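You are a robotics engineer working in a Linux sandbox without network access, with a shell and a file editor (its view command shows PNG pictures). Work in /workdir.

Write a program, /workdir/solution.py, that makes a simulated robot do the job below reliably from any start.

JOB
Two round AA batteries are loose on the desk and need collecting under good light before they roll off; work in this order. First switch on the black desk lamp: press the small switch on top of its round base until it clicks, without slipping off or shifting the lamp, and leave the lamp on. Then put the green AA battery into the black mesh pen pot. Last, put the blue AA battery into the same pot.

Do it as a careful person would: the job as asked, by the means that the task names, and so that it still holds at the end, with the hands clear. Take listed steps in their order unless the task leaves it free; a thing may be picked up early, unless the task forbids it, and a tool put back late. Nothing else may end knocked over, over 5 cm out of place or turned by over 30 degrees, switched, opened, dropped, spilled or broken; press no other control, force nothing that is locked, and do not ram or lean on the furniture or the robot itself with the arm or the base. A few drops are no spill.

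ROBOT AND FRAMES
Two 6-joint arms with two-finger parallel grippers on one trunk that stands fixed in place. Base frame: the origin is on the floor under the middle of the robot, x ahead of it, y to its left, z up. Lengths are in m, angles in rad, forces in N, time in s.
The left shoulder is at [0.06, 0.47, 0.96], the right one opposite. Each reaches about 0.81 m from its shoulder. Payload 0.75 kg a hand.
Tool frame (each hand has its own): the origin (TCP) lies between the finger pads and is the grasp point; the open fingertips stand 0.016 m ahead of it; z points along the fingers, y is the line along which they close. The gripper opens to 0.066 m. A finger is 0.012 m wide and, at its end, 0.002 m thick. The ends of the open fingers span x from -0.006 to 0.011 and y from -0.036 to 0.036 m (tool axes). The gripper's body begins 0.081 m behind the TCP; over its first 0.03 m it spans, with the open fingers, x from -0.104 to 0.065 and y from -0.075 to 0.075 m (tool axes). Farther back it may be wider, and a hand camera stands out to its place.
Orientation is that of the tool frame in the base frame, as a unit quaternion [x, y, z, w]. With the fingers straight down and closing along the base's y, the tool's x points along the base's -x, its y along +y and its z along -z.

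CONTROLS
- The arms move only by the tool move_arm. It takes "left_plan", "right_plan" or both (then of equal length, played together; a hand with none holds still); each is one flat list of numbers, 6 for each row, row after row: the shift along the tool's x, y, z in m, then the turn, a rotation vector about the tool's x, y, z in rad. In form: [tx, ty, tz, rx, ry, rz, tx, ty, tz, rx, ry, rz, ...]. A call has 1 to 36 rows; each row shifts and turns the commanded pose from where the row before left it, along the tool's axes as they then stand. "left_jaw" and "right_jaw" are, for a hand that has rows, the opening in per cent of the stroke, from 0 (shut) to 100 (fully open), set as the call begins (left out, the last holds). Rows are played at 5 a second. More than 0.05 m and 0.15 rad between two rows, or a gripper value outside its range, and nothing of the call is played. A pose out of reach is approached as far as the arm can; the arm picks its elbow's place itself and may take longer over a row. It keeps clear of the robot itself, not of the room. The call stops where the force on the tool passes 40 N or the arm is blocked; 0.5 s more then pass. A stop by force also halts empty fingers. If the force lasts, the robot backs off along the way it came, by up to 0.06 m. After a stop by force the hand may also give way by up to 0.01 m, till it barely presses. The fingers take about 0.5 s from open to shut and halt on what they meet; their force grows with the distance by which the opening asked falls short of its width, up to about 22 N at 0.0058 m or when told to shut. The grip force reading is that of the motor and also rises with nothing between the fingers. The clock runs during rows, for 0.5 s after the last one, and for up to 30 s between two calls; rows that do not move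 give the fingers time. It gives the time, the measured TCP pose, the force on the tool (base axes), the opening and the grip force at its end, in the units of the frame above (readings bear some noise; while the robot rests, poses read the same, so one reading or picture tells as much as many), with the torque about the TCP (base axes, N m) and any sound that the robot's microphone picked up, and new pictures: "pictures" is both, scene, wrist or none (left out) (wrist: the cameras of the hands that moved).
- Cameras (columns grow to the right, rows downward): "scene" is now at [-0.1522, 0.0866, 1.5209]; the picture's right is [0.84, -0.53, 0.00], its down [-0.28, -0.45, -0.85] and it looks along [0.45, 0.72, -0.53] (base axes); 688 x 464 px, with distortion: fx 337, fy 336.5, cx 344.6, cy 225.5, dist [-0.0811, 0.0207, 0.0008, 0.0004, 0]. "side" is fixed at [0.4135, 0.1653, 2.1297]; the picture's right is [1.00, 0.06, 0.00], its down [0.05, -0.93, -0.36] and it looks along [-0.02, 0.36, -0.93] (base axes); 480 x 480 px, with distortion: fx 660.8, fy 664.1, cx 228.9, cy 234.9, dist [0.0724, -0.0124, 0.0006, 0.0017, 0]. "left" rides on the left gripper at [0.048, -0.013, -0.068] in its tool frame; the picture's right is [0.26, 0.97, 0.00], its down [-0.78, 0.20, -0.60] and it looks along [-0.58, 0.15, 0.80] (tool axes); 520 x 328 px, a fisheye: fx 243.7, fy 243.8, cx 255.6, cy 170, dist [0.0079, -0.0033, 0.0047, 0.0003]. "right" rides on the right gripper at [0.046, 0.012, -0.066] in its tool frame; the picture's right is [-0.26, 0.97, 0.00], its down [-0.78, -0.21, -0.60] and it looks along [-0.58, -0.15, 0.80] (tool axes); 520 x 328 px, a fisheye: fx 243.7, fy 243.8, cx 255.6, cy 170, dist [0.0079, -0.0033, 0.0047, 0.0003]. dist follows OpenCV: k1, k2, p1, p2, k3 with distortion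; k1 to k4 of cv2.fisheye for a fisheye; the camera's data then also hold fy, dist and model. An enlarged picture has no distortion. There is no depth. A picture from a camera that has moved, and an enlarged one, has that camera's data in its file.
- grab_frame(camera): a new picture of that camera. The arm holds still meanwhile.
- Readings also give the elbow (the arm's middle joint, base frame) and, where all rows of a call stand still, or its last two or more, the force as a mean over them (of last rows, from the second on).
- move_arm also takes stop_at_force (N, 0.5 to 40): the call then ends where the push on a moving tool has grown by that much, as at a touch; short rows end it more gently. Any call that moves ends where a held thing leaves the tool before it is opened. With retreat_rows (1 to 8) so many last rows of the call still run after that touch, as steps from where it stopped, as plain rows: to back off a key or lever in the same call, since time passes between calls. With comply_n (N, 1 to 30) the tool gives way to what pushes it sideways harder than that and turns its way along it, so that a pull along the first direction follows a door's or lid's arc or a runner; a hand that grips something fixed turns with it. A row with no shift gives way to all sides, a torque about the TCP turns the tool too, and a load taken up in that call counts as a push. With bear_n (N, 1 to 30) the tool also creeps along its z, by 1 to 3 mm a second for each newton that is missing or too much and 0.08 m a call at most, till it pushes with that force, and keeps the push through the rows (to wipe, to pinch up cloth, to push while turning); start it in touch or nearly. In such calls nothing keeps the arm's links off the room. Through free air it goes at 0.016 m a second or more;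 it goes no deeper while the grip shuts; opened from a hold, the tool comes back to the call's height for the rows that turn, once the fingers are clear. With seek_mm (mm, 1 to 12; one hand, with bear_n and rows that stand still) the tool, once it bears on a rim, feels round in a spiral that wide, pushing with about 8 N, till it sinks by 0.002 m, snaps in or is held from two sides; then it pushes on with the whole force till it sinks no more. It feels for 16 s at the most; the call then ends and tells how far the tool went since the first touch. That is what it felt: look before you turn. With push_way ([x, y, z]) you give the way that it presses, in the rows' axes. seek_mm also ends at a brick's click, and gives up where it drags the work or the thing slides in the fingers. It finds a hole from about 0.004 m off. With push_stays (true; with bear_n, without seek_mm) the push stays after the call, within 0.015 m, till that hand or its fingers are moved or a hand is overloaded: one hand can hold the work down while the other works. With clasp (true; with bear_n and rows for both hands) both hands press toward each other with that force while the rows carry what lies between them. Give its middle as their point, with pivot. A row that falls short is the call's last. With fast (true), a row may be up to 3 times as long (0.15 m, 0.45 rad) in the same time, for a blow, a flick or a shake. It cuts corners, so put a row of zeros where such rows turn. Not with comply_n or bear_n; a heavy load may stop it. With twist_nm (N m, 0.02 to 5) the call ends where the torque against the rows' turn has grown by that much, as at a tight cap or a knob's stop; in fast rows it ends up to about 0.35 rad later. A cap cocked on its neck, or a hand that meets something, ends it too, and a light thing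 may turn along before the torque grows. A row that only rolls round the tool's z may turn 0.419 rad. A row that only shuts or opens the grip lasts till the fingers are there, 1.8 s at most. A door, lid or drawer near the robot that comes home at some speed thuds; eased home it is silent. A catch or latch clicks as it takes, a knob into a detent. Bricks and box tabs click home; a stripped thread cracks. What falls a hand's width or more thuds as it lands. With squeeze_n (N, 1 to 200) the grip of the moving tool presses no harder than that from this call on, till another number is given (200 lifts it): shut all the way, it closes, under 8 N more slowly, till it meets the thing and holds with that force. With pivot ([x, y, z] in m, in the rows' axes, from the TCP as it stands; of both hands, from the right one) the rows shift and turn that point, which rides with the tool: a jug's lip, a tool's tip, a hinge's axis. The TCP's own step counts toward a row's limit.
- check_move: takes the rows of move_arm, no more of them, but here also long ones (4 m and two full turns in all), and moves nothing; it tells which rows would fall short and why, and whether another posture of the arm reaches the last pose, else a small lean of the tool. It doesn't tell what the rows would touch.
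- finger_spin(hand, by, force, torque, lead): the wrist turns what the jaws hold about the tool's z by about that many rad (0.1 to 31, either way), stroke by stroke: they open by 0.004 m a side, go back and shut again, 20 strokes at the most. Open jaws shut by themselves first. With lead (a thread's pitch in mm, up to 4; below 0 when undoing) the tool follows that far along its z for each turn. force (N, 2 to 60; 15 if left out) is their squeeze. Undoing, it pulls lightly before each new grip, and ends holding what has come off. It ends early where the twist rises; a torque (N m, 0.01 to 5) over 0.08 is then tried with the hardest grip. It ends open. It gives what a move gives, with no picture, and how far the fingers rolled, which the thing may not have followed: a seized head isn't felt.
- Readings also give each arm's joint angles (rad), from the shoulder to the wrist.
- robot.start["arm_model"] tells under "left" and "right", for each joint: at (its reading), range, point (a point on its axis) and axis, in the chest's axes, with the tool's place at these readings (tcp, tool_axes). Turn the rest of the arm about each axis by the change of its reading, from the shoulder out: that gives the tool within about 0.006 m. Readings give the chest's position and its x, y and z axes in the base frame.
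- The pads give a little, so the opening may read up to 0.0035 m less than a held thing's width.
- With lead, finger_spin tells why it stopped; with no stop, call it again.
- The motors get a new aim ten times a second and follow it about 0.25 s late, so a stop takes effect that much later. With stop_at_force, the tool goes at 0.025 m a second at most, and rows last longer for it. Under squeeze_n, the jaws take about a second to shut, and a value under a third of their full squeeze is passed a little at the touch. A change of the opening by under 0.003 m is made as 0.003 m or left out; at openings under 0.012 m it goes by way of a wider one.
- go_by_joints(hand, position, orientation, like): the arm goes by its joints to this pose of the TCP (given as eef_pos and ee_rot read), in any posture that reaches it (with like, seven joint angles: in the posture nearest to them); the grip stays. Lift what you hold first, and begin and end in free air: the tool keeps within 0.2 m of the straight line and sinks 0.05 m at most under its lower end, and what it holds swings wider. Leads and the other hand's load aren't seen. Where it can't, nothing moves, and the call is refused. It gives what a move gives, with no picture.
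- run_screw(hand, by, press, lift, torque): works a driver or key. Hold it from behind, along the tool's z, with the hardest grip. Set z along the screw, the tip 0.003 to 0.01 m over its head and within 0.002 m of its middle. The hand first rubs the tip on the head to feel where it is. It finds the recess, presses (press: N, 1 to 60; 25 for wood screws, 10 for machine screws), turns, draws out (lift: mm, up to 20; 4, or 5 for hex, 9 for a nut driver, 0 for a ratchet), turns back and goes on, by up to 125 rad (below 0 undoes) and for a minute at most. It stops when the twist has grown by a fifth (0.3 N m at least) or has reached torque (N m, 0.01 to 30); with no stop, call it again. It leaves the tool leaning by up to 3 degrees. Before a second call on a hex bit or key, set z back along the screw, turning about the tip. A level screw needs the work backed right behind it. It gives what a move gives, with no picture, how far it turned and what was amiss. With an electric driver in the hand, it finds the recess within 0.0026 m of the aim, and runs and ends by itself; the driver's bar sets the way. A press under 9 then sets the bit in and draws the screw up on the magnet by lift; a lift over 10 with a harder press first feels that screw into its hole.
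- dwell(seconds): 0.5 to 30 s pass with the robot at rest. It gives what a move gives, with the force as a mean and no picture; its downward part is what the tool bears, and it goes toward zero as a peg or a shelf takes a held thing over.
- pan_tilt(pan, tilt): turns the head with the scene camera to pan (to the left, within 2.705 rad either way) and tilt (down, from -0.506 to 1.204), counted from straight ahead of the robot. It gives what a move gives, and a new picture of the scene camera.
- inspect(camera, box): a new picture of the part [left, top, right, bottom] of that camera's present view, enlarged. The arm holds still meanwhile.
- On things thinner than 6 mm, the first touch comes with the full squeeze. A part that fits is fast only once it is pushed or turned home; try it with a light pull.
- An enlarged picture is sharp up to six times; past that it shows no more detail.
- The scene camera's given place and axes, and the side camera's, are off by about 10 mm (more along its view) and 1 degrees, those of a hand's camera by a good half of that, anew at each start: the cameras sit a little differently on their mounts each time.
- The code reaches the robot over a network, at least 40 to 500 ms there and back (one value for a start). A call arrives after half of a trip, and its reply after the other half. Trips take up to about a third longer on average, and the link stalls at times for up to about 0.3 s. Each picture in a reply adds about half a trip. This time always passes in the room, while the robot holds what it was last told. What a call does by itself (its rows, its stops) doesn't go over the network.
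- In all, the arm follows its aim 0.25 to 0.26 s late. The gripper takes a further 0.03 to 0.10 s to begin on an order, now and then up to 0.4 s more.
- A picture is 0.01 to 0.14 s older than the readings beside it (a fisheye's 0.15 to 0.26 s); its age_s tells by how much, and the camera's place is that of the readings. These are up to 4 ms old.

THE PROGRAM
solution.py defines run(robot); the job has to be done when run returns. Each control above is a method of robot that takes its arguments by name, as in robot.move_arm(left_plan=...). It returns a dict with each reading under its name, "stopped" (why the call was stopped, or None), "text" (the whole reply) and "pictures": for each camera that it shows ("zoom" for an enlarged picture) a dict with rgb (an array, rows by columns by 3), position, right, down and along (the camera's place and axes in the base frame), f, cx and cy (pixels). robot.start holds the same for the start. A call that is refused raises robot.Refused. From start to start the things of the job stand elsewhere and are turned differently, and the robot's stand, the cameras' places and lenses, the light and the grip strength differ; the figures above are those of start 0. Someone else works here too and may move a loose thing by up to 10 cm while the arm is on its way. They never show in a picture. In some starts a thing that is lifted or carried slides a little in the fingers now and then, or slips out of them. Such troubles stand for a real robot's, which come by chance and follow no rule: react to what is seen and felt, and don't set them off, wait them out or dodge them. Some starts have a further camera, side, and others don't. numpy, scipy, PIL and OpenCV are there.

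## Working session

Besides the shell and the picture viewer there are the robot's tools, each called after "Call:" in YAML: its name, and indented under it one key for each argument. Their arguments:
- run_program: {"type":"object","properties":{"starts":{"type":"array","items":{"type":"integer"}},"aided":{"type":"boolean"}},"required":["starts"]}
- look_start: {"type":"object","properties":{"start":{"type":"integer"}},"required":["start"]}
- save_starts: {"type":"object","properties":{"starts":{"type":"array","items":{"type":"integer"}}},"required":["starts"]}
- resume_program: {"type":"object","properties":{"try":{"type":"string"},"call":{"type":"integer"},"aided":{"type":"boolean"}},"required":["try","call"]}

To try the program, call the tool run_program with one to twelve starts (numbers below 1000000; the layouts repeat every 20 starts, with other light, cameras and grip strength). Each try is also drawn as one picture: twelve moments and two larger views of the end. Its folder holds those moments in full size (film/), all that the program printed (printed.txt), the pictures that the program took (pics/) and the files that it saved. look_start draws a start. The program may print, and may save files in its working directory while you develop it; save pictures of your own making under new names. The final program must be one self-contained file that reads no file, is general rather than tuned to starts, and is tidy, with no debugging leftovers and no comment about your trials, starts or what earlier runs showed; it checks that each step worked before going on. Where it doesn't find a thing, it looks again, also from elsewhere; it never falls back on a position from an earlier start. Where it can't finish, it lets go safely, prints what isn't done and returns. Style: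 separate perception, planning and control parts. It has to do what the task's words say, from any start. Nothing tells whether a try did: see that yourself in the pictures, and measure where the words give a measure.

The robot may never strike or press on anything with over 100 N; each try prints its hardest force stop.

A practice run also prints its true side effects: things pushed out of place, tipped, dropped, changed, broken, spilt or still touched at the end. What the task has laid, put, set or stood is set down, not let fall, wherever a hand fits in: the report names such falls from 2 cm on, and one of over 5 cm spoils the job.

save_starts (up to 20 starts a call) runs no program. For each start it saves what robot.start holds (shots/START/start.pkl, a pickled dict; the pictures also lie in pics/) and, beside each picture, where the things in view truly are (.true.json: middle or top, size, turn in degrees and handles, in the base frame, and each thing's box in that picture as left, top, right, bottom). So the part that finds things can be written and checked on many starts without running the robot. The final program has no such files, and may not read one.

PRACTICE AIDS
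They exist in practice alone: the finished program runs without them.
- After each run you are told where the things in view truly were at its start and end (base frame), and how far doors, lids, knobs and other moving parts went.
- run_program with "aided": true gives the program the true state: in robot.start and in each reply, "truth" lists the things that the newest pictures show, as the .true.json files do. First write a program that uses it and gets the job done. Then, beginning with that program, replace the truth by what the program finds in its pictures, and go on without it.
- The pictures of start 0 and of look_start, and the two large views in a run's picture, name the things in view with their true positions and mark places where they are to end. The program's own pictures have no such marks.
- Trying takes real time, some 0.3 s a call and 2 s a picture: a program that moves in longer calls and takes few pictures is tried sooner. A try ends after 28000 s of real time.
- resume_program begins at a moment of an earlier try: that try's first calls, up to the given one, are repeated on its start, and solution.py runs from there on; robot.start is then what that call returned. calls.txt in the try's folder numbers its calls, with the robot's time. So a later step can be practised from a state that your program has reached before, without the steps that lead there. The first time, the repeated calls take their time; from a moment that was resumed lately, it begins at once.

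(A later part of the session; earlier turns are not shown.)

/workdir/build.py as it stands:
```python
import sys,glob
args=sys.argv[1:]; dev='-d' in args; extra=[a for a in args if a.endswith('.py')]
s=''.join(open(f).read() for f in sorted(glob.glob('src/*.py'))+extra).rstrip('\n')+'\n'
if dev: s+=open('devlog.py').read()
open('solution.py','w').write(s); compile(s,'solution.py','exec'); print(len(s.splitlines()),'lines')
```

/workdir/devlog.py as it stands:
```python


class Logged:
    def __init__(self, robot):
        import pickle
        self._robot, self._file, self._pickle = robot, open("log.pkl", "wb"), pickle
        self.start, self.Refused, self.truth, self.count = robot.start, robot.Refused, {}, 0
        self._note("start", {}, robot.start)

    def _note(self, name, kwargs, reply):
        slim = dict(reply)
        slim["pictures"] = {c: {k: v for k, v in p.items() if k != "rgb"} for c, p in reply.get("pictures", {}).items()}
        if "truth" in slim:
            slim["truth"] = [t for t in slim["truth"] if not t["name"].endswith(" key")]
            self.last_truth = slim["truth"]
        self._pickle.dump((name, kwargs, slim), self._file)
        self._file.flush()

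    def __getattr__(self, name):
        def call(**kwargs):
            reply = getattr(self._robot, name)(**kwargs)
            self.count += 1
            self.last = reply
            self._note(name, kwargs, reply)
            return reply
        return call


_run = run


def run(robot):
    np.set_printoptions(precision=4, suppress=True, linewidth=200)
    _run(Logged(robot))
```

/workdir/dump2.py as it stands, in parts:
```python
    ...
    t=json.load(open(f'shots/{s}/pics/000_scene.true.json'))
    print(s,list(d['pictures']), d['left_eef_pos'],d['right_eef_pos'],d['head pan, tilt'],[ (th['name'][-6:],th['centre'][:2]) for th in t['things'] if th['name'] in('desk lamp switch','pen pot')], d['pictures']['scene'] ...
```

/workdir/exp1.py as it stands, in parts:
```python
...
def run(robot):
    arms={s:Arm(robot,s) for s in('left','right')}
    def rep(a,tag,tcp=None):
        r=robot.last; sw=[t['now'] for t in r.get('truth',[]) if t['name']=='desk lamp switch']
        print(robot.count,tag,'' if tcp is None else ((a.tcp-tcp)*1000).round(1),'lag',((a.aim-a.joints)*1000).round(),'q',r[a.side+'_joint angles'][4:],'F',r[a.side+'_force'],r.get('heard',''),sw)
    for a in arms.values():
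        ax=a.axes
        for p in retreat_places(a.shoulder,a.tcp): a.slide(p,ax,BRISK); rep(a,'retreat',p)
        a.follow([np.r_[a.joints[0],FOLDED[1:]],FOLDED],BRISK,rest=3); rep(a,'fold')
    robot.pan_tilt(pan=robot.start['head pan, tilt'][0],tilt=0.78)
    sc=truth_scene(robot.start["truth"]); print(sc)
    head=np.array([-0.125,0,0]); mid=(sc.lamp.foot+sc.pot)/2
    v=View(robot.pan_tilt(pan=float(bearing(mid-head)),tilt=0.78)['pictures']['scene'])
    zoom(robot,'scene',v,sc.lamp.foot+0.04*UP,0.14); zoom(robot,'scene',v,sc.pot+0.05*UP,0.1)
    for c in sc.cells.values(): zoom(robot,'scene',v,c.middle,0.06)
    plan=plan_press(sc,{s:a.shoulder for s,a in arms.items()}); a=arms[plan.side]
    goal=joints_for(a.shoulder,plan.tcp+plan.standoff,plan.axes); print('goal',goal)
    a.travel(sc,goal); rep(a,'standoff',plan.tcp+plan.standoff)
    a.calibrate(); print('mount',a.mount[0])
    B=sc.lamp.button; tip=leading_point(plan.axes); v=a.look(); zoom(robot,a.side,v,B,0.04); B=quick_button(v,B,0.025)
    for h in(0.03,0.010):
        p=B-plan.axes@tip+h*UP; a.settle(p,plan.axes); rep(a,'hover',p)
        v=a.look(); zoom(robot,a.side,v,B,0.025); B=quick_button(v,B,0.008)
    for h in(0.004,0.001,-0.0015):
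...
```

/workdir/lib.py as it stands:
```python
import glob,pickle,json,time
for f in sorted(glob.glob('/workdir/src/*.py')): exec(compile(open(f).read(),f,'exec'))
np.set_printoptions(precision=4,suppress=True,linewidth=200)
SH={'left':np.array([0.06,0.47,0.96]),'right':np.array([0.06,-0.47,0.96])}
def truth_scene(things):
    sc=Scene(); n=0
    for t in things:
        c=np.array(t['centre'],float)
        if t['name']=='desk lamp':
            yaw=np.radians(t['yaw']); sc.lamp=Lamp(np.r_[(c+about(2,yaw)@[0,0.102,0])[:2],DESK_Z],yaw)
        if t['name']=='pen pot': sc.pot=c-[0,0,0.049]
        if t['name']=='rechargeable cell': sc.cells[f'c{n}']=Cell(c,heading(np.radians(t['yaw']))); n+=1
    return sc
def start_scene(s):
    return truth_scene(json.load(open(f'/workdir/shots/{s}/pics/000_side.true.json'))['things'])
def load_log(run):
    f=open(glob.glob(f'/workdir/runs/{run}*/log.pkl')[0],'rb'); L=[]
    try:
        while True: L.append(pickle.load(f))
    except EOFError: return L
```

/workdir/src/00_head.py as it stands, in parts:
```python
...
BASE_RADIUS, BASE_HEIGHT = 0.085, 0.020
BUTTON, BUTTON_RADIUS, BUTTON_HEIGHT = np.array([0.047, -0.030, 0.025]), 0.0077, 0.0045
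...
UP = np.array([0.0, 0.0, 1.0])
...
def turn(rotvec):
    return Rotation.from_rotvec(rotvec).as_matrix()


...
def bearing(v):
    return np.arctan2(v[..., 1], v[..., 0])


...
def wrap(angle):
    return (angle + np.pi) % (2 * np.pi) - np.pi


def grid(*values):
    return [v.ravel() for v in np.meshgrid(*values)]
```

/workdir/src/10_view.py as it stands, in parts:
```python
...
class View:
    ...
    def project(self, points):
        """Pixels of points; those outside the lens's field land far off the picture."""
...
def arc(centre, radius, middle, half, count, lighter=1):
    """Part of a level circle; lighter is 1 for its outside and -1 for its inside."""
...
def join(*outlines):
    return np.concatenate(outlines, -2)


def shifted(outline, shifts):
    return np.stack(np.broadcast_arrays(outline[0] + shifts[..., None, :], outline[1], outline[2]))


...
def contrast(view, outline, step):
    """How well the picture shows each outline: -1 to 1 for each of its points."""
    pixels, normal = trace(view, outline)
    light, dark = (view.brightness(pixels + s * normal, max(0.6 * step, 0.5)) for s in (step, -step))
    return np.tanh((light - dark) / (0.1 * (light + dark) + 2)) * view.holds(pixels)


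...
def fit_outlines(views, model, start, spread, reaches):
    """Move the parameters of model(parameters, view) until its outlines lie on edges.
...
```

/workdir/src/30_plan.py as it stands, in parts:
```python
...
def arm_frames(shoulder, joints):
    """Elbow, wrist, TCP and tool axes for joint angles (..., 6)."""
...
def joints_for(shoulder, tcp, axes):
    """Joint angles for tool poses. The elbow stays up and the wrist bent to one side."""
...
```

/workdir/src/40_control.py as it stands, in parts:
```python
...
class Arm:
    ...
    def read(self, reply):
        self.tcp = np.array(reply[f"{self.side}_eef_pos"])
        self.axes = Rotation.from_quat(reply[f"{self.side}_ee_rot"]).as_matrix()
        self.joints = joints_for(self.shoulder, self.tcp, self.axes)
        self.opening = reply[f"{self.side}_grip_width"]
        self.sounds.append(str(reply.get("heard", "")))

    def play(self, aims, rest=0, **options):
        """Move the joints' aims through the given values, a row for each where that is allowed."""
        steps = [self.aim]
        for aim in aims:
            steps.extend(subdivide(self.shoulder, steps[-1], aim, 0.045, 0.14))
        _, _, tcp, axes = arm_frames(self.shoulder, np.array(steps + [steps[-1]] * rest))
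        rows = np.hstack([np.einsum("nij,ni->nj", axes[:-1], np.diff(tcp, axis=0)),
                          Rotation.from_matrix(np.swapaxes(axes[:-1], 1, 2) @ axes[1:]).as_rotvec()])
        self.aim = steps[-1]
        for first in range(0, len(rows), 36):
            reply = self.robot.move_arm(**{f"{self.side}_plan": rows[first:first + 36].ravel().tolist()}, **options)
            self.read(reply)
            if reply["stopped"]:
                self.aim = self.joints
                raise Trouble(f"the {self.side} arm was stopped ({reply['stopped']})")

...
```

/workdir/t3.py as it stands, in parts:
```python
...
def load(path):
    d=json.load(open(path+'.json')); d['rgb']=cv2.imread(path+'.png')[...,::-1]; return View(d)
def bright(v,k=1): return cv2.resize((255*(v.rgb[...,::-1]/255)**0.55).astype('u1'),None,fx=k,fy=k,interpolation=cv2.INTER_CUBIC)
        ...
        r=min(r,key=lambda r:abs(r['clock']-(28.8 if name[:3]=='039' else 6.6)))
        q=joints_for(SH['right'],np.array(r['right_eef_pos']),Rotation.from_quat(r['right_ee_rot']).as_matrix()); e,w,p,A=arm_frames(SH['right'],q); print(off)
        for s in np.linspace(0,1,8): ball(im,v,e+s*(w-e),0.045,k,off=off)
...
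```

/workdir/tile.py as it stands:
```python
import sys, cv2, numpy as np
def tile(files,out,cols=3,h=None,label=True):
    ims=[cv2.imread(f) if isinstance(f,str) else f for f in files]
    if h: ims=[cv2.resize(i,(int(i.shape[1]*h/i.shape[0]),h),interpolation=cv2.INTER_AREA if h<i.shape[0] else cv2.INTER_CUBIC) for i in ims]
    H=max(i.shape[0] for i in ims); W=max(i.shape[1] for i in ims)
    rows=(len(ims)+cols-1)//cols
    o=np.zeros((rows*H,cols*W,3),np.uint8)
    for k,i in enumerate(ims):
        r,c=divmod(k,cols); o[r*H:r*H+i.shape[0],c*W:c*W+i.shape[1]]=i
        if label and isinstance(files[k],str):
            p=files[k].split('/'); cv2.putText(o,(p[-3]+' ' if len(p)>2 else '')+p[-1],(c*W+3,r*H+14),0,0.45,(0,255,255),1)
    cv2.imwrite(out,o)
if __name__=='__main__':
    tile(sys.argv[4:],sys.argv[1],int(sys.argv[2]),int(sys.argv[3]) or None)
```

View /workdir/t.png

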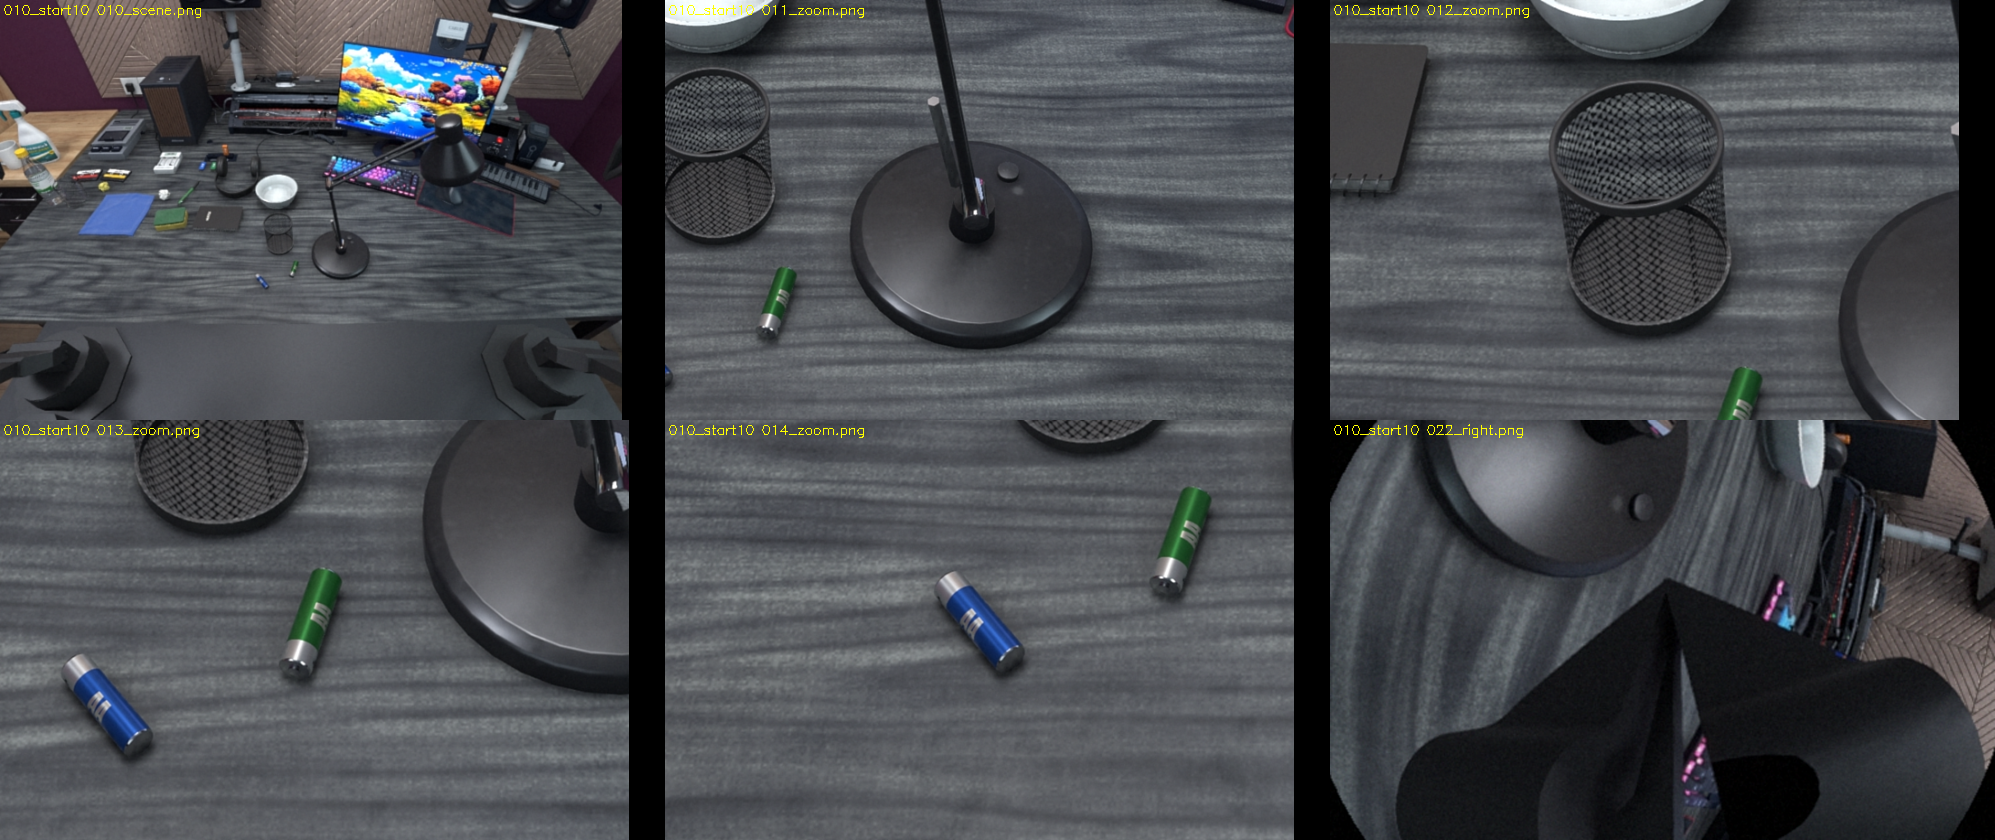

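```bash
cd /workdir && cat > t10.py <<'E'
from t3 import *
def draw(im,v,o,k,c=(0,255,255)):
    for u in (v.project(o[0]).reshape(-1,2)+0.5)*k: 
        if abs(u).max()<1e4: cv2.circle(im,tuple(u.round().astype(int)),1,c,-1)
if __name__=='__main__':
    v=load('runs/010_start10/pics/011_zoom'); sc=start_scene(10)
    def foot(x,v):
        t=bearing(v.origin-x[:3])
        return join(arc(x[:3],BASE_RADIUS,t,1.5,40),arc(x[:3]+x[3]*UP,BASE_RADIUS,t+np.pi,1.5,40))
    r=np.arange(-.04,.04,.002); sh=np.column_stack(grid(r,r,[0])); s=contrast(v,shifted(foot(np.r_[sc.lamp.foot,.012],v),sh),3).mean(-1)
    x,share=fit_outlines([v],foot,np.r_[sc.lamp.foot+sh[s.argmax()],.012],[.005,.005,.02,.005],[5,3,2]); print(s.max(),x,share)
    im=bright(v,2); draw(im,v,foot(x,v),2); draw(im,v,arc(x[:3]+BUTTON,BUTTON_RADIUS,0,np.pi,20),2,(0,0,255))
    off=x[:3]-sc.lamp.foot
    v=load('runs/010_start10/pics/012_zoom')
    def pot(x,v):
        p=x[:3]; t=bearing(v.origin-p); top=p+x[3]*UP
        return join(arc(p,x[4],t,1.4,30),arc(top,x[8],t+np.pi,1.6,30),arc(top-x[5]*UP,x[8]-x[6],t+np.pi,1.2,30,-1),arc(top,x[8]-x[6],t,1.2,30,-1),arc(top-x[5]*UP,x[8],t,1.2,30),arc(p+x[7]*UP,x[4],t,1.2,30,-1))
    x0=np.r_[sc.pot+off,.098,.04,.004,.003,.005,.04]
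    r=np.arange(-.01,.01,.001); sh=np.column_stack(grid(r,r,[0])); s=contrast(v,shifted(pot(x0,v),sh),2).mean(-1); x0[:3]+=sh[s.argmax()]
    x,share=fit_outlines([v],pot,x0,[.005,.005,.001,.004,.002,.002,.002,.002,.002],[5,3,2]); print(s.max(),x,share)
    im2=bright(v,2); draw(im2,v,pot(x,v),2)
    tile([im[200:850,300:1100],im2[100:800,400:1000]],'t.png',2)
E
python3 t10.py
```

```text
0.9394398 [ 0.4264 -0.094   0.753   0.0131] 0.9375
0.43982142 [0.469  0.086  0.7531 0.0941 0.0411 0.0039 0.0021 0.0083 0.0407] 0.6555555555555556
```

View /workdir/t.png

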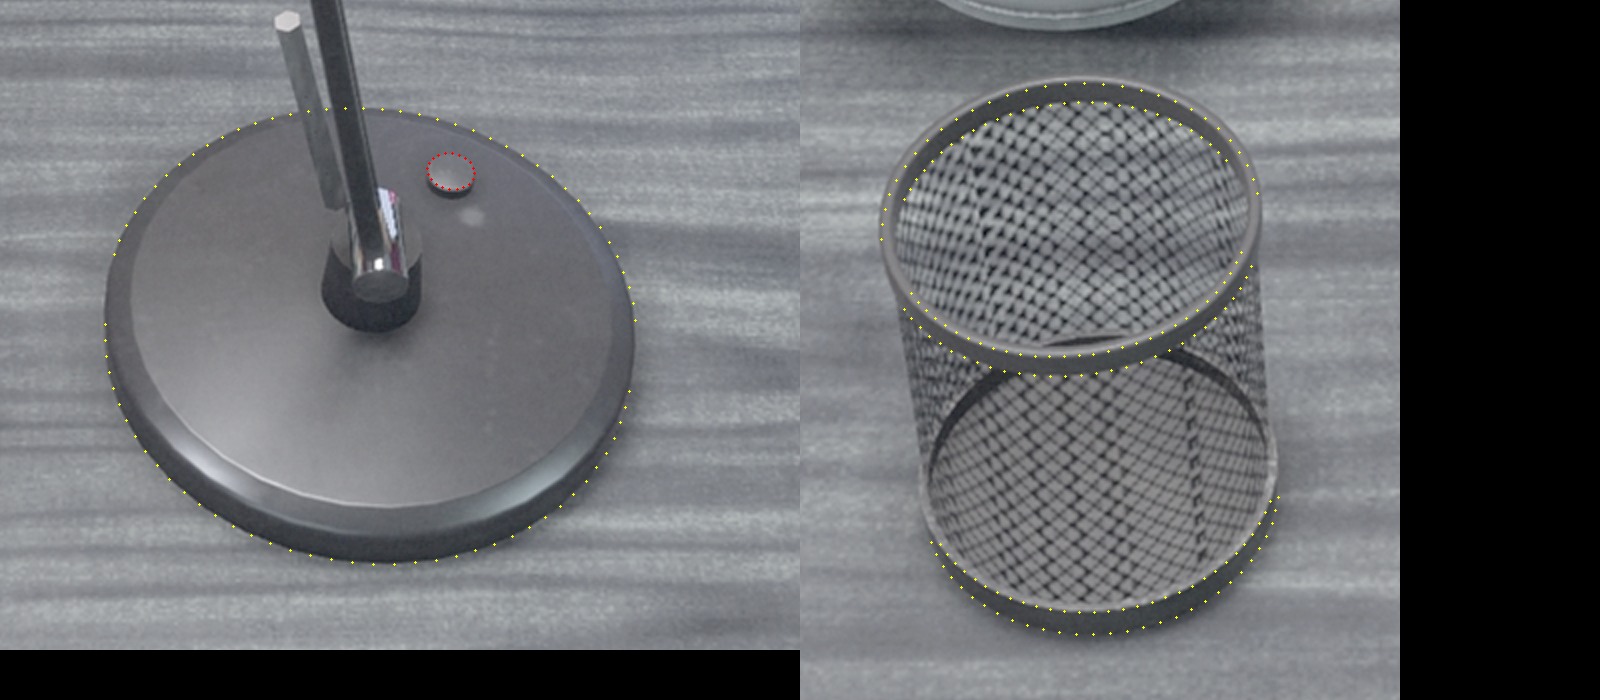

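```bash
cd /workdir && ls runs/007*/pics | grep png | tr '\n' ' '; python3 tile.py t.png 4 300 $(ls runs/007*/pics/*_left.png | tail -12)
```

```text
000_left.png 000_right.png 000_scene.png 000_side.png 005_scene.png 010_right.png 011_zoom.png 015_right.png 016_zoom.png 020_right.png 021_zoom.png 022_zoom.png 037_right.png 038_zoom.png 039_scene.png 041_scene.png 047_left.png 048_zoom.png 052_left.png 053_zoom.png 058_left.png 059_zoom.png 066_left.png 067_zoom.png 073_zoom.png 076_left.png 077_zoom.png 082_left.png 083_zoom.png 087_left.png 088_zoom.png 093_left.png 094_zoom.png 101_left.png 102_zoom.png 108_zoom.png 111_left.png 112_zoom.png 115_zoom.png 
```

View /workdir/t.png

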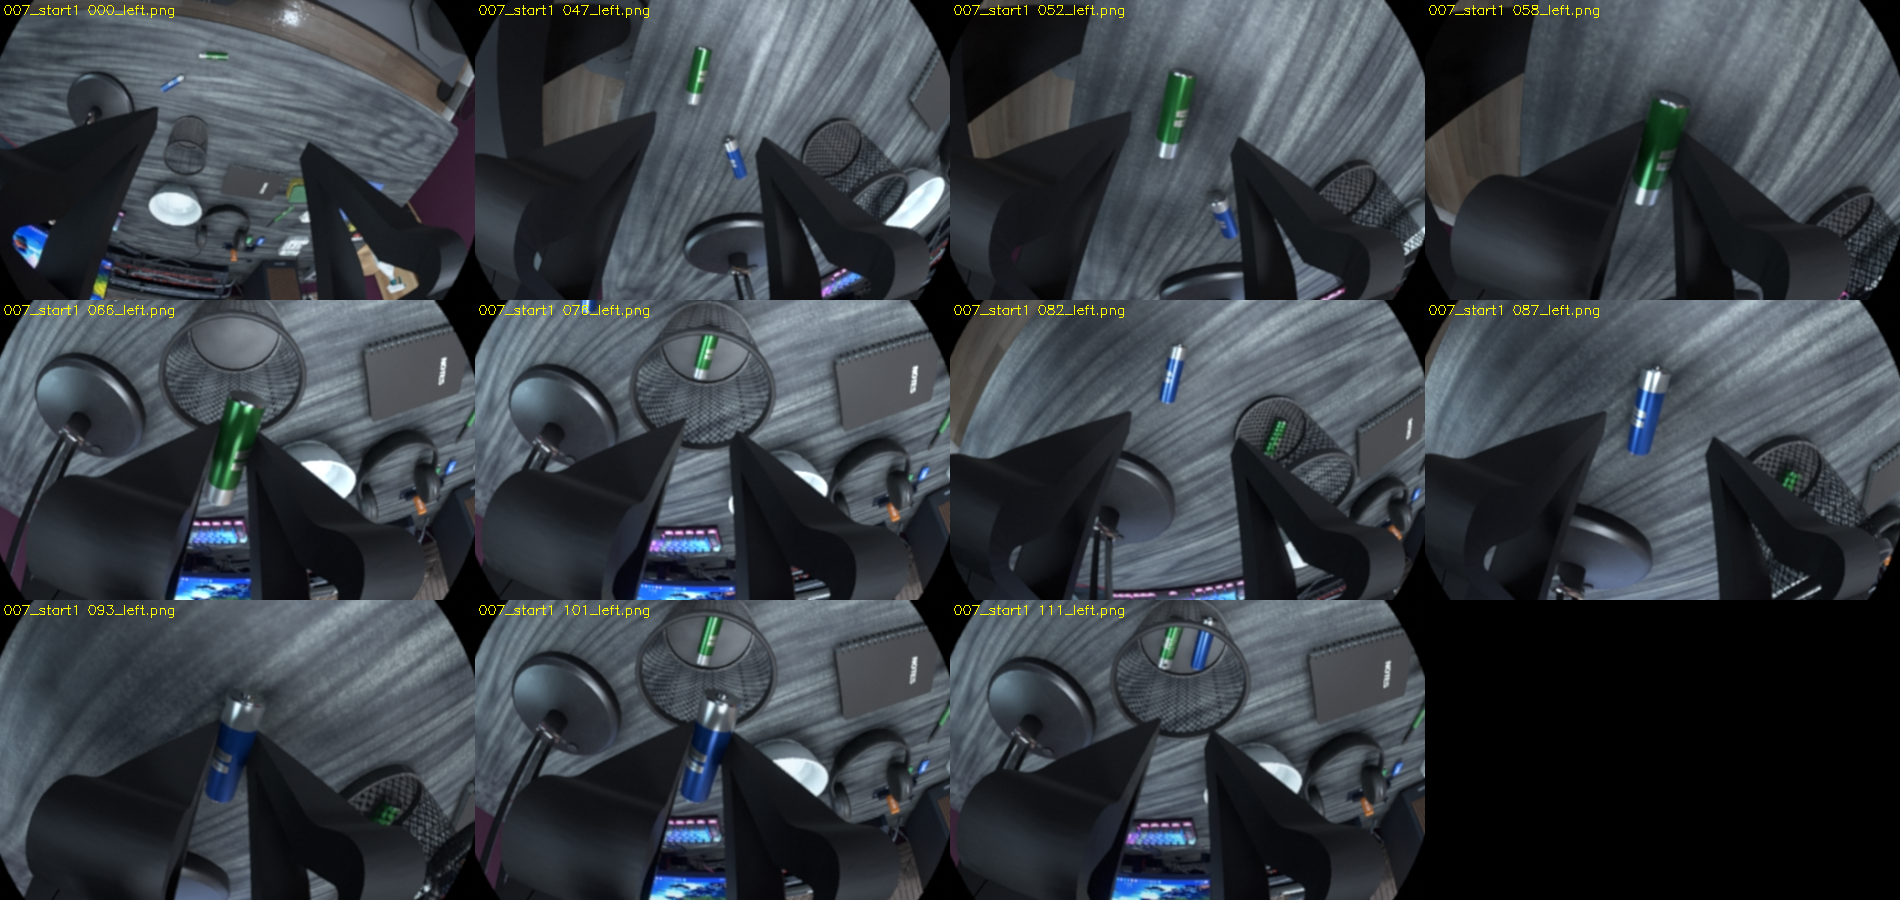

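```bash
cd /workdir && python3 - <<'E'
s=open('exp1.py').read()
i=s.index("    plan=plan_press")
open('exp2.py','w').write(s[:i].replace("robot.pan_tilt(pan=robot.start['head pan, tilt'][0],tilt=0.78)","robot.pan_tilt(pan=robot.start['head pan, tilt'][0],tilt=0.78)").replace("; print(sc)","").replace("; rep(a,'retreat',p)","").replace("sc.lamp.foot+0.04*UP,0.14","sc.lamp.foot+0.02*UP,0.12").replace("c.middle,0.06","c.middle,0.05"))
E
tail -16 exp2.py; python3 build.py -d exp2.py
```

```text
def run(robot):
    arms={s:Arm(robot,s) for s in('left','right')}
    def rep(a,tag,tcp=None):
        r=robot.last; sw=[t['now'] for t in r.get('truth',[]) if t['name']=='desk lamp switch']
        print(robot.count,tag,'' if tcp is None else ((a.tcp-tcp)*1000).round(1),'lag',((a.aim-a.joints)*1000).round(),'q',r[a.side+'_joint angles'][4:],'F',r[a.side+'_force'],r.get('heard',''),sw)
    for a in arms.values():
        ax=a.axes
        for p in retreat_places(a.shoulder,a.tcp): a.slide(p,ax,BRISK)
        a.follow([np.r_[a.joints[0],FOLDED[1:]],FOLDED],BRISK,rest=3); rep(a,'fold')
    robot.pan_tilt(pan=robot.start['head pan, tilt'][0],tilt=0.78)
    sc=truth_scene(robot.start["truth"])
    head=np.array([-0.125,0,0]); mid=(sc.lamp.foot+sc.pot)/2
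    v=View(robot.pan_tilt(pan=float(bearing(mid-head)),tilt=0.78)['pictures']['scene'])
    zoom(robot,'scene',v,sc.lamp.foot+0.02*UP,0.12); zoom(robot,'scene',v,sc.pot+0.05*UP,0.1)
    for c in sc.cells.values(): zoom(robot,'scene',v,c.middle,0.05)
744 lines
```

Call:
run_program:
  starts: [40,41,42,43,44,45,46,47,48,49,50,51]
  aided: true

```text
start 40: the program crashed; ended at 13 s after 7 calls; force stops 0; side effects: none; picture: runs/011_start40/film.png
truly, at the start (base frame, m): desk lamp switch middle [0.632, 0.594, 0.782], slid to -0.0 (shut 0.0, open 0.002); rechargeable cell middle [0.265, 0.822, 0.767], turned 158.0 degrees; pen pot middle [0.479, 0.771, 0.809], turned 79.0 degrees; rechargeable cell middle [0.411, 0.555, 0.767], turned 103.0 degrees
truly, at the end (base frame, m): desk lamp switch middle [0.632, 0.594, 0.782], slid to -0.0 (shut 0.0, open 0.002); rechargeable cell middle [0.265, 0.822, 0.767], turned 158.0 degrees; pen pot middle [0.479, 0.771, 0.809], turned 79.0 degrees; rechargeable cell middle [0.411, 0.555, 0.767], turned 103.0 degrees
truly, parts that move: desk lamp switch slides from 0 (shut) to 2 (open) mm: -0 at the start, -0 to -0 on the way, -0 at the end
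3 fold  lag [-6. -6.  3.  7. -0. -8.] q [0.012, 1.841, -0.009] F [8.4, -1.7, 7.8]  [-0.0]
6 fold  lag [-2. -3.  8.  1.  1. -3.] q [-0.002, 1.852, 0.0] F [9.0, -2.7, 8.1]  [-0.0]
Traceback (most recent call last):
  File "solution.py", line 744, in run
    _run(Logged(robot))
    ~~~~^^^^^^^^^^^^^^^
  File "solution.py", line 707, in run
    head=np.array([-0.125,0,0]); mid=(sc.lamp.foot+sc.pot)/2
                                      ^^^^^^^^^^^^
AttributeError: 'NoneType' object has no attribute 'foot'

start 41: the program ran to its end; ended at 24 s after 12 calls; force stops 0; side effects: none; picture: runs/011_start41/film.png
truly, at the start (base frame, m): desk lamp switch middle [0.517, -0.177, 0.782], slid to -0.0 (shut 0.0, open 0.002); rechargeable cell middle [0.32, 0.079, 0.767], turned 99.0 degrees; pen pot middle [0.493, 0.063, 0.809], turned -119.0 degrees; rechargeable cell middle [0.386, 0.014, 0.767], turned -48.0 degrees; desk lamp middle [0.47, -0.249, 0.988], turned 0.0 degrees; notebook middle [0.61, 0.24, 0.766], turned -2.0 degrees
truly, at the end (base frame, m): desk lamp switch middle [0.517, -0.177, 0.782], slid to -0.0 (shut 0.0, open 0.002); rechargeable cell middle [0.32, 0.079, 0.767], turned 99.0 degrees; pen pot middle [0.493, 0.063, 0.809], turned -119.0 degrees; rechargeable cell middle [0.386, 0.014, 0.767], turned -48.0 degrees
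truly, parts that move: desk lamp switch slides from 0 (shut) to 2 (open) mm: -0 at the start, -0 to -0 on the way, -0 at the end
3 fold  lag [-44.   2.  -2.  24.   3. -37.] q [0.026, 1.859, -0.042] F [3.5, -0.8, 1.9]  [-0.0]
6 fold  lag [ 41.  -5.  -1. -18.   5.  34.] q [0.019, 1.857, -0.038] F [7.5, 1.9, 6.6]  [-0.0]

start 42: the program ran to its end; ended at 20 s after 12 calls; force stops 0; side effects: none; picture: runs/011_start42/film.png
truly, at the start (base frame, m): desk lamp switch middle [0.517, -0.177, 0.782], slid to -0.0 (shut 0.0, open 0.002); rechargeable cell middle [0.351, 0.192, 0.767], turned -62.0 degrees; pen pot middle [0.507, 0.075, 0.809], turned -5.0 degrees; rechargeable cell middle [0.284, -0.05, 0.767], turned -129.0 degrees; desk lamp middle [0.47, -0.249, 0.988], turned 0.0 degrees; notebook middle [0.61, 0.24, 0.766], turned -2.0 degrees
truly, at the end (base frame, m): desk lamp switch middle [0.517, -0.177, 0.782], slid to -0.0 (shut 0.0, open 0.002); rechargeable cell middle [0.351, 0.192, 0.767], turned -62.0 degrees; pen pot middle [0.507, 0.075, 0.809], turned -5.0 degrees; rechargeable cell middle [0.284, -0.05, 0.767], turned -129.0 degrees
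truly, parts that move: desk lamp switch slides from 0 (shut) to 2 (open) mm: -0 at the start, -0 to -0 on the way, -0 at the end
3 fold  lag [-22.  15.  -7.  14.   2. -24.] q [0.023, 1.861, -0.026] F [-4.1, -2.6, -8.6]  [-0.0]
6 fold  lag [ 42.  -5.   6. -16.   1.  35.] q [0.017, 1.854, -0.037] F [6.5, 1.9, 5.6]  [-0.0]

start 43: the program ran to its end; ended at 25 s after 12 calls; force stops 0; side effects: none; picture: runs/011_start43/film.png
truly, at the start (base frame, m): desk lamp switch middle [0.517, -0.177, 0.782], slid to -0.0 (shut 0.0, open 0.002); rechargeable cell middle [0.484, 0.079, 0.767], turned -67.0 degrees; pen pot middle [0.556, 0.074, 0.809], turned -175.0 degrees; rechargeable cell middle [0.427, 0.082, 0.767], turned 90.0 degrees; desk lamp middle [0.47, -0.249, 0.988], turned 0.0 degrees; notebook middle [0.61, 0.24, 0.766], turned -2.0 degrees
truly, at the end (base frame, m): desk lamp switch middle [0.517, -0.177, 0.782], slid to -0.0 (shut 0.0, open 0.002); rechargeable cell middle [0.484, 0.079, 0.767], turned -67.0 degrees; pen pot middle [0.556, 0.074, 0.809], turned -175.0 degrees; rechargeable cell middle [0.427, 0.082, 0.767], turned 90.0 degrees
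truly, parts that move: desk lamp switch slides from 0 (shut) to 2 (open) mm: -0 at the start, -0 to -0 on the way, -0 at the end
3 fold  lag [-27.   9.  -5.  17.   4. -25.] q [0.028, 1.852, -0.028] F [2.8, -1.5, 1.8]  [-0.0]
6 fold  lag [ 32.   9.  -7. -17.   4.  25.] q [0.023, 1.854, -0.03] F [2.2, 2.4, 1.2]  [-0.0]

start 44: the program ran to its end; ended at 22 s after 12 calls; force stops 0; side effects: none; picture: runs/011_start44/film.png
truly, at the start (base frame, m): desk lamp switch middle [0.517, -0.177, 0.782], slid to -0.0 (shut 0.0, open 0.002); rechargeable cell middle [0.393, 0.21, 0.767], turned 37.0 degrees; pen pot middle [0.536, 0.013, 0.809], turned -83.0 degrees; rechargeable cell middle [0.394, -0.013, 0.767], turned 137.0 degrees; desk lamp middle [0.47, -0.249, 0.988], turned 0.0 degrees; notebook middle [0.61, 0.24, 0.766], turned -2.0 degrees
truly, at the end (base frame, m): desk lamp switch middle [0.517, -0.177, 0.782], slid to -0.0 (shut 0.0, open 0.002); rechargeable cell middle [0.393, 0.21, 0.767], turned 37.0 degrees; pen pot middle [0.536, 0.013, 0.809], turned -83.0 degrees; rechargeable cell middle [0.394, -0.013, 0.767], turned 137.0 degrees
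truly, parts that move: desk lamp switch slides from 0 (shut) to 2 (open) mm: -0 at the start, -0 to -0 on the way, -0 at the end
3 fold  lag [-40.   9.  -8.  18.   2. -35.] q [0.028, 1.869, -0.04] F [6.2, -2.0, 7.4]  [-0.0]
6 fold  lag [ 29.  12.  -1. -19.   0.  25.] q [0.028, 1.859, -0.03] F [0.5, 1.9, 4.4]  [-0.0]

start 45: the program ran to its end; ended at 25 s after 12 calls; force stops 0; side effects: none; picture: runs/011_start45/film.png
truly, at the start (base frame, m): desk lamp switch middle [0.517, -0.177, 0.782], slid to -0.0 (shut 0.0, open 0.002); rechargeable cell middle [0.495, 0.184, 0.767], turned -1.0 degrees; pen pot middle [0.55, 0.062, 0.809], turned 83.0 degrees; rechargeable cell middle [0.296, -0.001, 0.767], turned -134.0 degrees; desk lamp middle [0.47, -0.249, 0.988], turned 0.0 degrees; notebook middle [0.61, 0.24, 0.766], turned -2.0 degrees
truly, at the end (base frame, m): desk lamp switch middle [0.517, -0.177, 0.782], slid to -0.0 (shut 0.0, open 0.002); rechargeable cell middle [0.495, 0.184, 0.767], turned -1.0 degrees; pen pot middle [0.55, 0.062, 0.809], turned 83.0 degrees; rechargeable cell middle [0.296, -0.001, 0.767], turned -134.0 degrees
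truly, parts that move: desk lamp switch slides from 0 (shut) to 2 (open) mm: -0 at the start, -0 to -0 on the way, -0 at the end
3 fold  lag [-33.  -4.   2.  17.   3. -32.] q [0.023, 1.857, -0.035] F [5.6, -1.3, 2.8]  [-0.0]
6 fold  lag [ 45.   3.  -1. -21.   3.  38.] q [0.028, 1.855, -0.042] F [4.8, 1.5, 1.7]  [-0.0]

start 46: the program ran to its end; ended at 21 s after 12 calls; force stops 0; side effects: none; picture: runs/011_start46/film.png
truly, at the start (base frame, m): desk lamp switch middle [0.469, -0.128, 0.782], slid to -0.0 (shut 0.0, open 0.002); rechargeable cell middle [0.298, 0.061, 0.767], turned 146.0 degrees; pen pot middle [0.527, 0.088, 0.809], turned -156.0 degrees; rechargeable cell middle [0.27, -0.075, 0.767], turned 54.0 degrees; desk lamp middle [0.425, -0.202, 0.988], turned 2.0 degrees; notebook middle [0.56, 0.29, 0.766], turned -2.0 degrees; water bowl middle [0.66, 0.103, 0.786], turned -90.0 degrees
truly, at the end (base frame, m): desk lamp switch middle [0.469, -0.128, 0.782], slid to -0.0 (shut 0.0, open 0.002); rechargeable cell middle [0.298, 0.061, 0.767], turned 146.0 degrees; pen pot middle [0.527, 0.088, 0.809], turned -156.0 degrees; rechargeable cell middle [0.27, -0.075, 0.767], turned 54.0 degrees
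truly, parts that move: desk lamp switch slides from 0 (shut) to 2 (open) mm: -0 at the start, -0 to -0 on the way, -0 at the end
3 fold  lag [-25.   5.  -5.  18.   7. -25.] q [0.031, 1.852, -0.031] F [-0.9, -2.3, -4.8]  [-0.0]
6 fold  lag [ 31.  13.  -5. -20.   1.  26.] q [0.021, 1.857, -0.028] F [0.8, 2.3, 3.1]  [-0.0]

start 47: the program ran to its end; ended at 23 s after 12 calls; force stops 0; side effects: none; picture: runs/011_start47/film.png
truly, at the start (base frame, m): desk lamp switch middle [0.467, -0.177, 0.782], slid to -0.0 (shut 0.0, open 0.002); rechargeable cell middle [0.404, 0.139, 0.767], turned -90.0 degrees; pen pot middle [0.493, 0.059, 0.809], turned -6.0 degrees; rechargeable cell middle [0.357, 0.078, 0.767], turned 176.0 degrees; desk lamp middle [0.42, -0.249, 0.988], turned 0.0 degrees
truly, at the end (base frame, m): desk lamp switch middle [0.467, -0.177, 0.782], slid to -0.0 (shut 0.0, open 0.002); rechargeable cell middle [0.404, 0.139, 0.767], turned -90.0 degrees; pen pot middle [0.493, 0.059, 0.809], turned -6.0 degrees; rechargeable cell middle [0.357, 0.078, 0.767], turned 176.0 degrees; desk lamp middle [0.42, -0.249, 0.988], turned 0.0 degrees
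truly, parts that move: desk lamp switch slides from 0 (shut) to 2 (open) mm: -0 at the start, -0 to -0 on the way, -0 at the end
3 fold  lag [-38.  -3.  -2.  21.   8. -33.] q [0.028, 1.845, -0.035] F [6.6, -1.6, 6.8]  [-0.0]
6 fold  lag [ 32.   2.  -2. -16.   3.  33.] q [0.024, 1.854, -0.038] F [5.3, 2.4, 6.9]  [-0.0]

start 48: the program ran to its end; ended at 20 s after 12 calls; force stops 0; side effects: none; picture: runs/011_start48/film.png
truly, at the start (base frame, m): desk lamp switch middle [0.466, -0.177, 0.782], slid to -0.0 (shut 0.0, open 0.002); rechargeable cell middle [0.412, 0.087, 0.767], turned -35.0 degrees; pen pot middle [0.522, 0.072, 0.809], turned -48.0 degrees; rechargeable cell middle [0.284, -0.008, 0.767], turned -25.0 degrees; desk lamp middle [0.421, -0.251, 0.988], turned 2.0 degrees; notebook middle [0.56, 0.24, 0.766], turned -2.0 degrees
truly, at the end (base frame, m): desk lamp switch middle [0.466, -0.177, 0.782], slid to -0.0 (shut 0.0, open 0.002); rechargeable cell middle [0.412, 0.087, 0.767], turned -35.0 degrees; pen pot middle [0.522, 0.072, 0.809], turned -48.0 degrees; rechargeable cell middle [0.284, -0.008, 0.767], turned -25.0 degrees; desk lamp middle [0.421, -0.251, 0.988], turned 2.0 degrees
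truly, parts that move: desk lamp switch slides from 0 (shut) to 2 (open) mm: -0 at the start, -0 to -0 on the way, -0 at the end
3 fold  lag [-48.  13.  -5.  26.   3. -40.] q [0.021, 1.848, -0.042] F [1.0, 3.4, 8.1]  [-0.0]
6 fold  lag [ 22.  16.  -6. -14.   3.  20.] q [0.026, 1.859, -0.024] F [1.4, 1.2, 7.5]  [-0.0]

start 49: the program ran to its end; ended at 25 s after 12 calls; force stops 0; side effects: none; picture: runs/011_start49/film.png
truly, at the start (base frame, m): desk lamp switch middle [0.467, -0.227, 0.782], slid to -0.0 (shut 0.0, open 0.002); rechargeable cell middle [0.258, -0.002, 0.767], turned 153.0 degrees; pen pot middle [0.488, 0.041, 0.809], turned -140.0 degrees; rechargeable cell middle [0.326, 0.043, 0.767], turned -148.0 degrees; desk lamp middle [0.42, -0.299, 0.988], turned 0.0 degrees; notebook middle [0.56, 0.19, 0.766], turned -2.0 degrees
truly, at the end (base frame, m): desk lamp switch middle [0.467, -0.227, 0.782], slid to -0.0 (shut 0.0, open 0.002); rechargeable cell middle [0.258, -0.002, 0.767], turned 153.0 degrees; pen pot middle [0.488, 0.041, 0.809], turned -140.0 degrees; rechargeable cell middle [0.326, 0.043, 0.767], turned -148.0 degrees; desk lamp middle [0.42, -0.299, 0.988], turned 0.0 degrees
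truly, parts that move: desk lamp switch slides from 0 (shut) to 2 (open) mm: -0 at the start, -0 to -0 on the way, -0 at the end
3 fold  lag [-43.  12.  -8.  23.   3. -34.] q [0.028, 1.84, -0.038] F [-2.7, -1.4, -5.3]  [-0.0]
6 fold  lag [ 22.   7.  -3. -14.   3.  24.] q [0.019, 1.855, -0.026] F [0.2, 1.9, 0.4]  [-0.0]

start 50: the program ran to its end; ended at 20 s after 12 calls; force stops 0; side effects: none; picture: runs/011_start50/film.png
truly, at the start (base frame, m): desk lamp switch middle [0.467, -0.127, 0.782], slid to -0.0 (shut 0.0, open 0.002); rechargeable cell middle [0.367, 0.037, 0.767], turned -15.0 degrees; pen pot middle [0.46, 0.082, 0.809], turned 85.0 degrees; rechargeable cell middle [0.328, 0.123, 0.767], turned -140.0 degrees; desk lamp middle [0.42, -0.199, 0.988], turned 0.0 degrees; notebook middle [0.56, 0.29, 0.766], turned -2.0 degrees
truly, at the end (base frame, m): desk lamp switch middle [0.467, -0.127, 0.782], slid to -0.0 (shut 0.0, open 0.002); rechargeable cell middle [0.367, 0.037, 0.767], turned -15.0 degrees; pen pot middle [0.46, 0.082, 0.809], turned 85.0 degrees; rechargeable cell middle [0.328, 0.123, 0.767], turned -140.0 degrees
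truly, parts that move: desk lamp switch slides from 0 (shut) to 2 (open) mm: -0 at the start, -0 to -0 on the way, -0 at the end
3 fold  lag [-32.   5.  -4.  22.   3. -29.] q [0.023, 1.862, -0.03] F [1.7, -2.5, 2.5]  [-0.0]
6 fold  lag [ 40.  10.  -2. -23.  -1.  34.] q [0.026, 1.861, -0.04] F [1.1, 2.3, 4.6]  [-0.0]

start 51: the program ran to its end; ended at 22 s after 12 calls; force stops 0; side effects: none; picture: runs/011_start51/film.png
truly, at the start (base frame, m): desk lamp switch middle [0.467, -0.127, 0.782], slid to -0.0 (shut 0.0, open 0.002); rechargeable cell middle [0.4, 0.035, 0.767], turned 80.0 degrees; pen pot middle [0.52, 0.084, 0.809], turned 69.0 degrees; rechargeable cell middle [0.321, 0.083, 0.767], turned -85.0 degrees; desk lamp middle [0.42, -0.199, 0.988], turned 0.0 degrees; notebook middle [0.56, 0.29, 0.766], turned -2.0 degrees; water bowl middle [0.66, 0.103, 0.786], turned -90.0 degrees
truly, at the end (base frame, m): desk lamp switch middle [0.467, -0.127, 0.782], slid to -0.0 (shut 0.0, open 0.002); rechargeable cell middle [0.4, 0.035, 0.767], turned 80.0 degrees; pen pot middle [0.52, 0.084, 0.809], turned 69.0 degrees; rechargeable cell middle [0.321, 0.083, 0.767], turned -85.0 degrees
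truly, parts that move: desk lamp switch slides from 0 (shut) to 2 (open) mm: -0 at the start, -0 to -0 on the way, -0 at the end
3 fold  lag [-34.  18.  -6.  19.  -4. -27.] q [0.024, 1.868, -0.03] F [-5.8, -2.3, -7.7]  [-0.0]
6 fold  lag [ 24.   3.  -1. -15.  -1.  20.] q [0.016, 1.859, -0.024] F [-0.9, 1.3, -1.8]  [-0.0]
```

```bash
cd /workdir && cat > lag2.py <<'E'
from lib import *
import sys
def load_dir(d):
    f=open(d+'/log.pkl','rb'); L=[]
    try:
        while True: L.append(pickle.load(f))
    except EOFError: return L
def collect(dirs,level,dz=0.0):
    out=[]
    for d in dirs:
        L=load_dir(d)
        for side in('left','right'):
            r=L[0][2]; p=np.array(r[side+'_eef_pos']); A=Rotation.from_quat(r[side+'_ee_rot']).as_matrix(); S=SH[side]
            qm=joints_for(S,p,A)
            if level:
                A=turn(np.cross(A[:,2],-UP))@A; p=p+dz*UP
            for n,k,r in L[1:]:
                if n!='move_arm' or side+'_plan' not in k: continue
                if r['stopped'] or 'out of reach' in r['text']: break
                qs=[]
                for row in np.reshape(k[side+'_plan'],(-1,6)):
                    p=p+A@row[:3]; A=A@turn(row[3:]); qs.append(joints_for(S,p,A))
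                q=joints_for(S,np.array(r[side+'_eef_pos']),Rotation.from_quat(r[side+'_ee_rot']).as_matrix())
                last=q-qm; qm=q
                if len(qs)>6: last=qs[-1]-qs[-7]
                out.append(np.r_[wrap(qs[-1]-q),last,q])
    return np.array(out)
def report(D):
    for j in range(6):
        f=D[D[:,6+j]>0.01,j]*1000; b=D[D[:,6+j]<-0.01,j]*1000
        print(j,'fwd %d: %.1f +- %.1f'%(len(f),np.median(f),f.std()) if len(f) else '','| back %d: %.1f +- %.1f'%(len(b),np.median(b),b.std()) if len(b) else '')
if __name__=='__main__':
    dirs=sorted(glob.glob('runs/011*'))
    for lv,dz in((0,0),(1,0),(1,0.004)): print(lv,dz); report(collect(dirs,lv,dz))
    for d in dirs[:4]:
        r=load_dir(d)[0][2]; print(r['left_eef_pos'],r['left_ee_rot'],r['right_eef_pos'],r['right_ee_rot'])
E
python3 lag2.py
```

```text
0 0
0 fwd 23: -6.8 +- 18.3 | back 23: 9.1 +- 16.7
1 fwd 11: 11.5 +- 3.0 | back 25: -15.3 +- 4.5
2 fwd 25: 2.3 +- 5.7 | back 24: -11.0 +- 4.1
3  
4 fwd 44: 7.2 +- 3.5 | back 2: 2.4 +- 1.3
5 fwd 11: 0.8 +- 2.3 | back 12: -0.3 +- 3.0
1 0
0 fwd 23: -2.5 +- 10.9 | back 23: 4.4 +- 9.7
1 fwd 11: 1.6 +- 4.9 | back 25: -25.4 +- 5.8
2 fwd 25: 17.6 +- 6.9 | back 24: 2.5 +- 7.7
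3  
4 fwd 44: -7.4 +- 6.0 | back 2: -12.5 +- 3.1
5 fwd 11: 2.8 +- 2.2 | back 12: -1.3 +- 2.7
1 0.004
0 fwd 23: -2.5 +- 10.9 | back 23: 4.4 +- 9.7
1 fwd 11: 4.7 +- 4.8 | back 25: -22.3 +- 5.5
2 fwd 25: 0.1 +- 6.3 | back 24: -14.8 +- 7.0
3  
4 fwd 44: 6.8 +- 5.6 | back 2: 2.2 +- 2.5
5 fwd 11: 2.8 +- 2.2 | back 12: -1.3 +- 2.7
[0.3055, 0.341, 1.1324] [0.001, 1.0, 0.003, -0.003] [0.3963, -0.4694, 1.0365] [0.001, 1.0, 0.001, -0.004]
[0.3335, 0.12, 1.0433] [0.001, 1.0, 0.005, -0.003] [0.3353, -0.1116, 1.0438] [-0.001, 1.0, -0.005, -0.005]
[0.3173, 0.1578, 1.0443] [0.0, 1.0, 0.004, -0.003] [0.3144, -0.1623, 1.0867] [-0.001, 1.0, -0.003, -0.004]
[0.3266, 0.1373, 1.0438] [0.0, 1.0, 0.004, -0.004] [0.3235, -0.1442, 1.0445] [0.0, 1.0, -0.004, -0.003]
```

```bash
cd /workdir && python3 - <<'E'
s=open('lag2.py').read()
s=s.replace("A=turn(np.cross(A[:,2],-UP))@A; p=p+dz*UP","_,_,p,A=arm_frames(S,qm+np.array([0,dz[0],dz[1],0,dz[2],0]))")
s=s.replace("for lv,dz in((0,0),(1,0),(1,0.004))","for lv,dz in((1,(-.01,0,0)),(1,(0,-.01,0)),(1,(0,0,-.01)),(1,(-.008,-.008,0)),(1,(-.005,-.008,0.002)))")
s=s[:s.index("    for d in dirs[:4]")]
open('lag2.py','w').write(s)
E
python3 lag2.py | grep -v '^3'
```

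```text
1 (-0.01, 0, 0)
0 fwd 23: -1.2 +- 9.2 | back 23: 3.3 +- 8.0
1 fwd 11: 1.5 +- 3.0 | back 25: -25.0 +- 4.5
2 fwd 25: 2.3 +- 5.7 | back 24: -11.0 +- 4.1
4 fwd 44: 7.2 +- 3.5 | back 2: 2.4 +- 1.3
5 fwd 11: 2.4 +- 2.2 | back 12: -2.1 +- 2.9
1 (0, -0.01, 0)
0 fwd 23: -6.3 +- 15.5 | back 23: 8.6 +- 14.0
1 fwd 11: 11.6 +- 3.0 | back 25: -16.4 +- 4.4
2 fwd 25: -3.5 +- 5.7 | back 24: -21.2 +- 4.1
4 fwd 44: 6.1 +- 3.7 | back 2: 0.8 +- 0.8
5 fwd 11: 0.8 +- 2.3 | back 12: -0.3 +- 3.0
1 (0, 0, -0.01)
0 fwd 23: -6.3 +- 16.2 | back 23: 8.6 +- 14.4
1 fwd 11: 10.5 +- 3.0 | back 25: -18.0 +- 4.1
2 fwd 25: 8.5 +- 5.6 | back 24: -9.5 +- 4.2
4 fwd 44: -4.6 +- 3.4 | back 2: -9.7 +- 1.0
5 fwd 11: 0.7 +- 2.3 | back 12: -0.2 +- 3.0
1 (-0.008, -0.008, 0)
0 fwd 23: -1.2 +- 8.9 | back 23: 3.3 +- 7.6
1 fwd 11: 3.6 +- 3.0 | back 25: -23.9 +- 4.4
2 fwd 25: -2.2 +- 5.7 | back 24: -19.1 +- 4.1
4 fwd 44: 6.3 +- 3.6 | back 2: 1.1 +- 0.8
5 fwd 11: 2.1 +- 2.2 | back 12: -1.7 +- 2.9
1 (-0.005, -0.008, 0.002)
0 fwd 23: -5.3 +- 11.8 | back 23: 7.4 +- 10.4
1 fwd 11: 6.8 +- 3.0 | back 25: -20.6 +- 4.5
2 fwd 25: -3.3 +- 5.7 | back 24: -19.4 +- 4.0
4 fwd 44: 8.5 +- 3.6 | back 2: 3.6 +- 0.9
5 fwd 11: 1.6 +- 2.2 | back 12: -1.2 +- 2.9
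```

```bash
cd /workdir && python3 tile.py t.png 4 330 runs/011_start4{0,1,2,3,4,5,6,7,8,9}/pics/009_scene.png runs/011_start5{0,1}/pics/009_scene.png; ls runs/011_start41/pics | grep png
```

```text
000_left.png
000_right.png
000_scene.png
000_side.png
009_scene.png
010_scene.png
011_zoom.png
012_zoom.png
013_zoom.png
014_zoom.png
```

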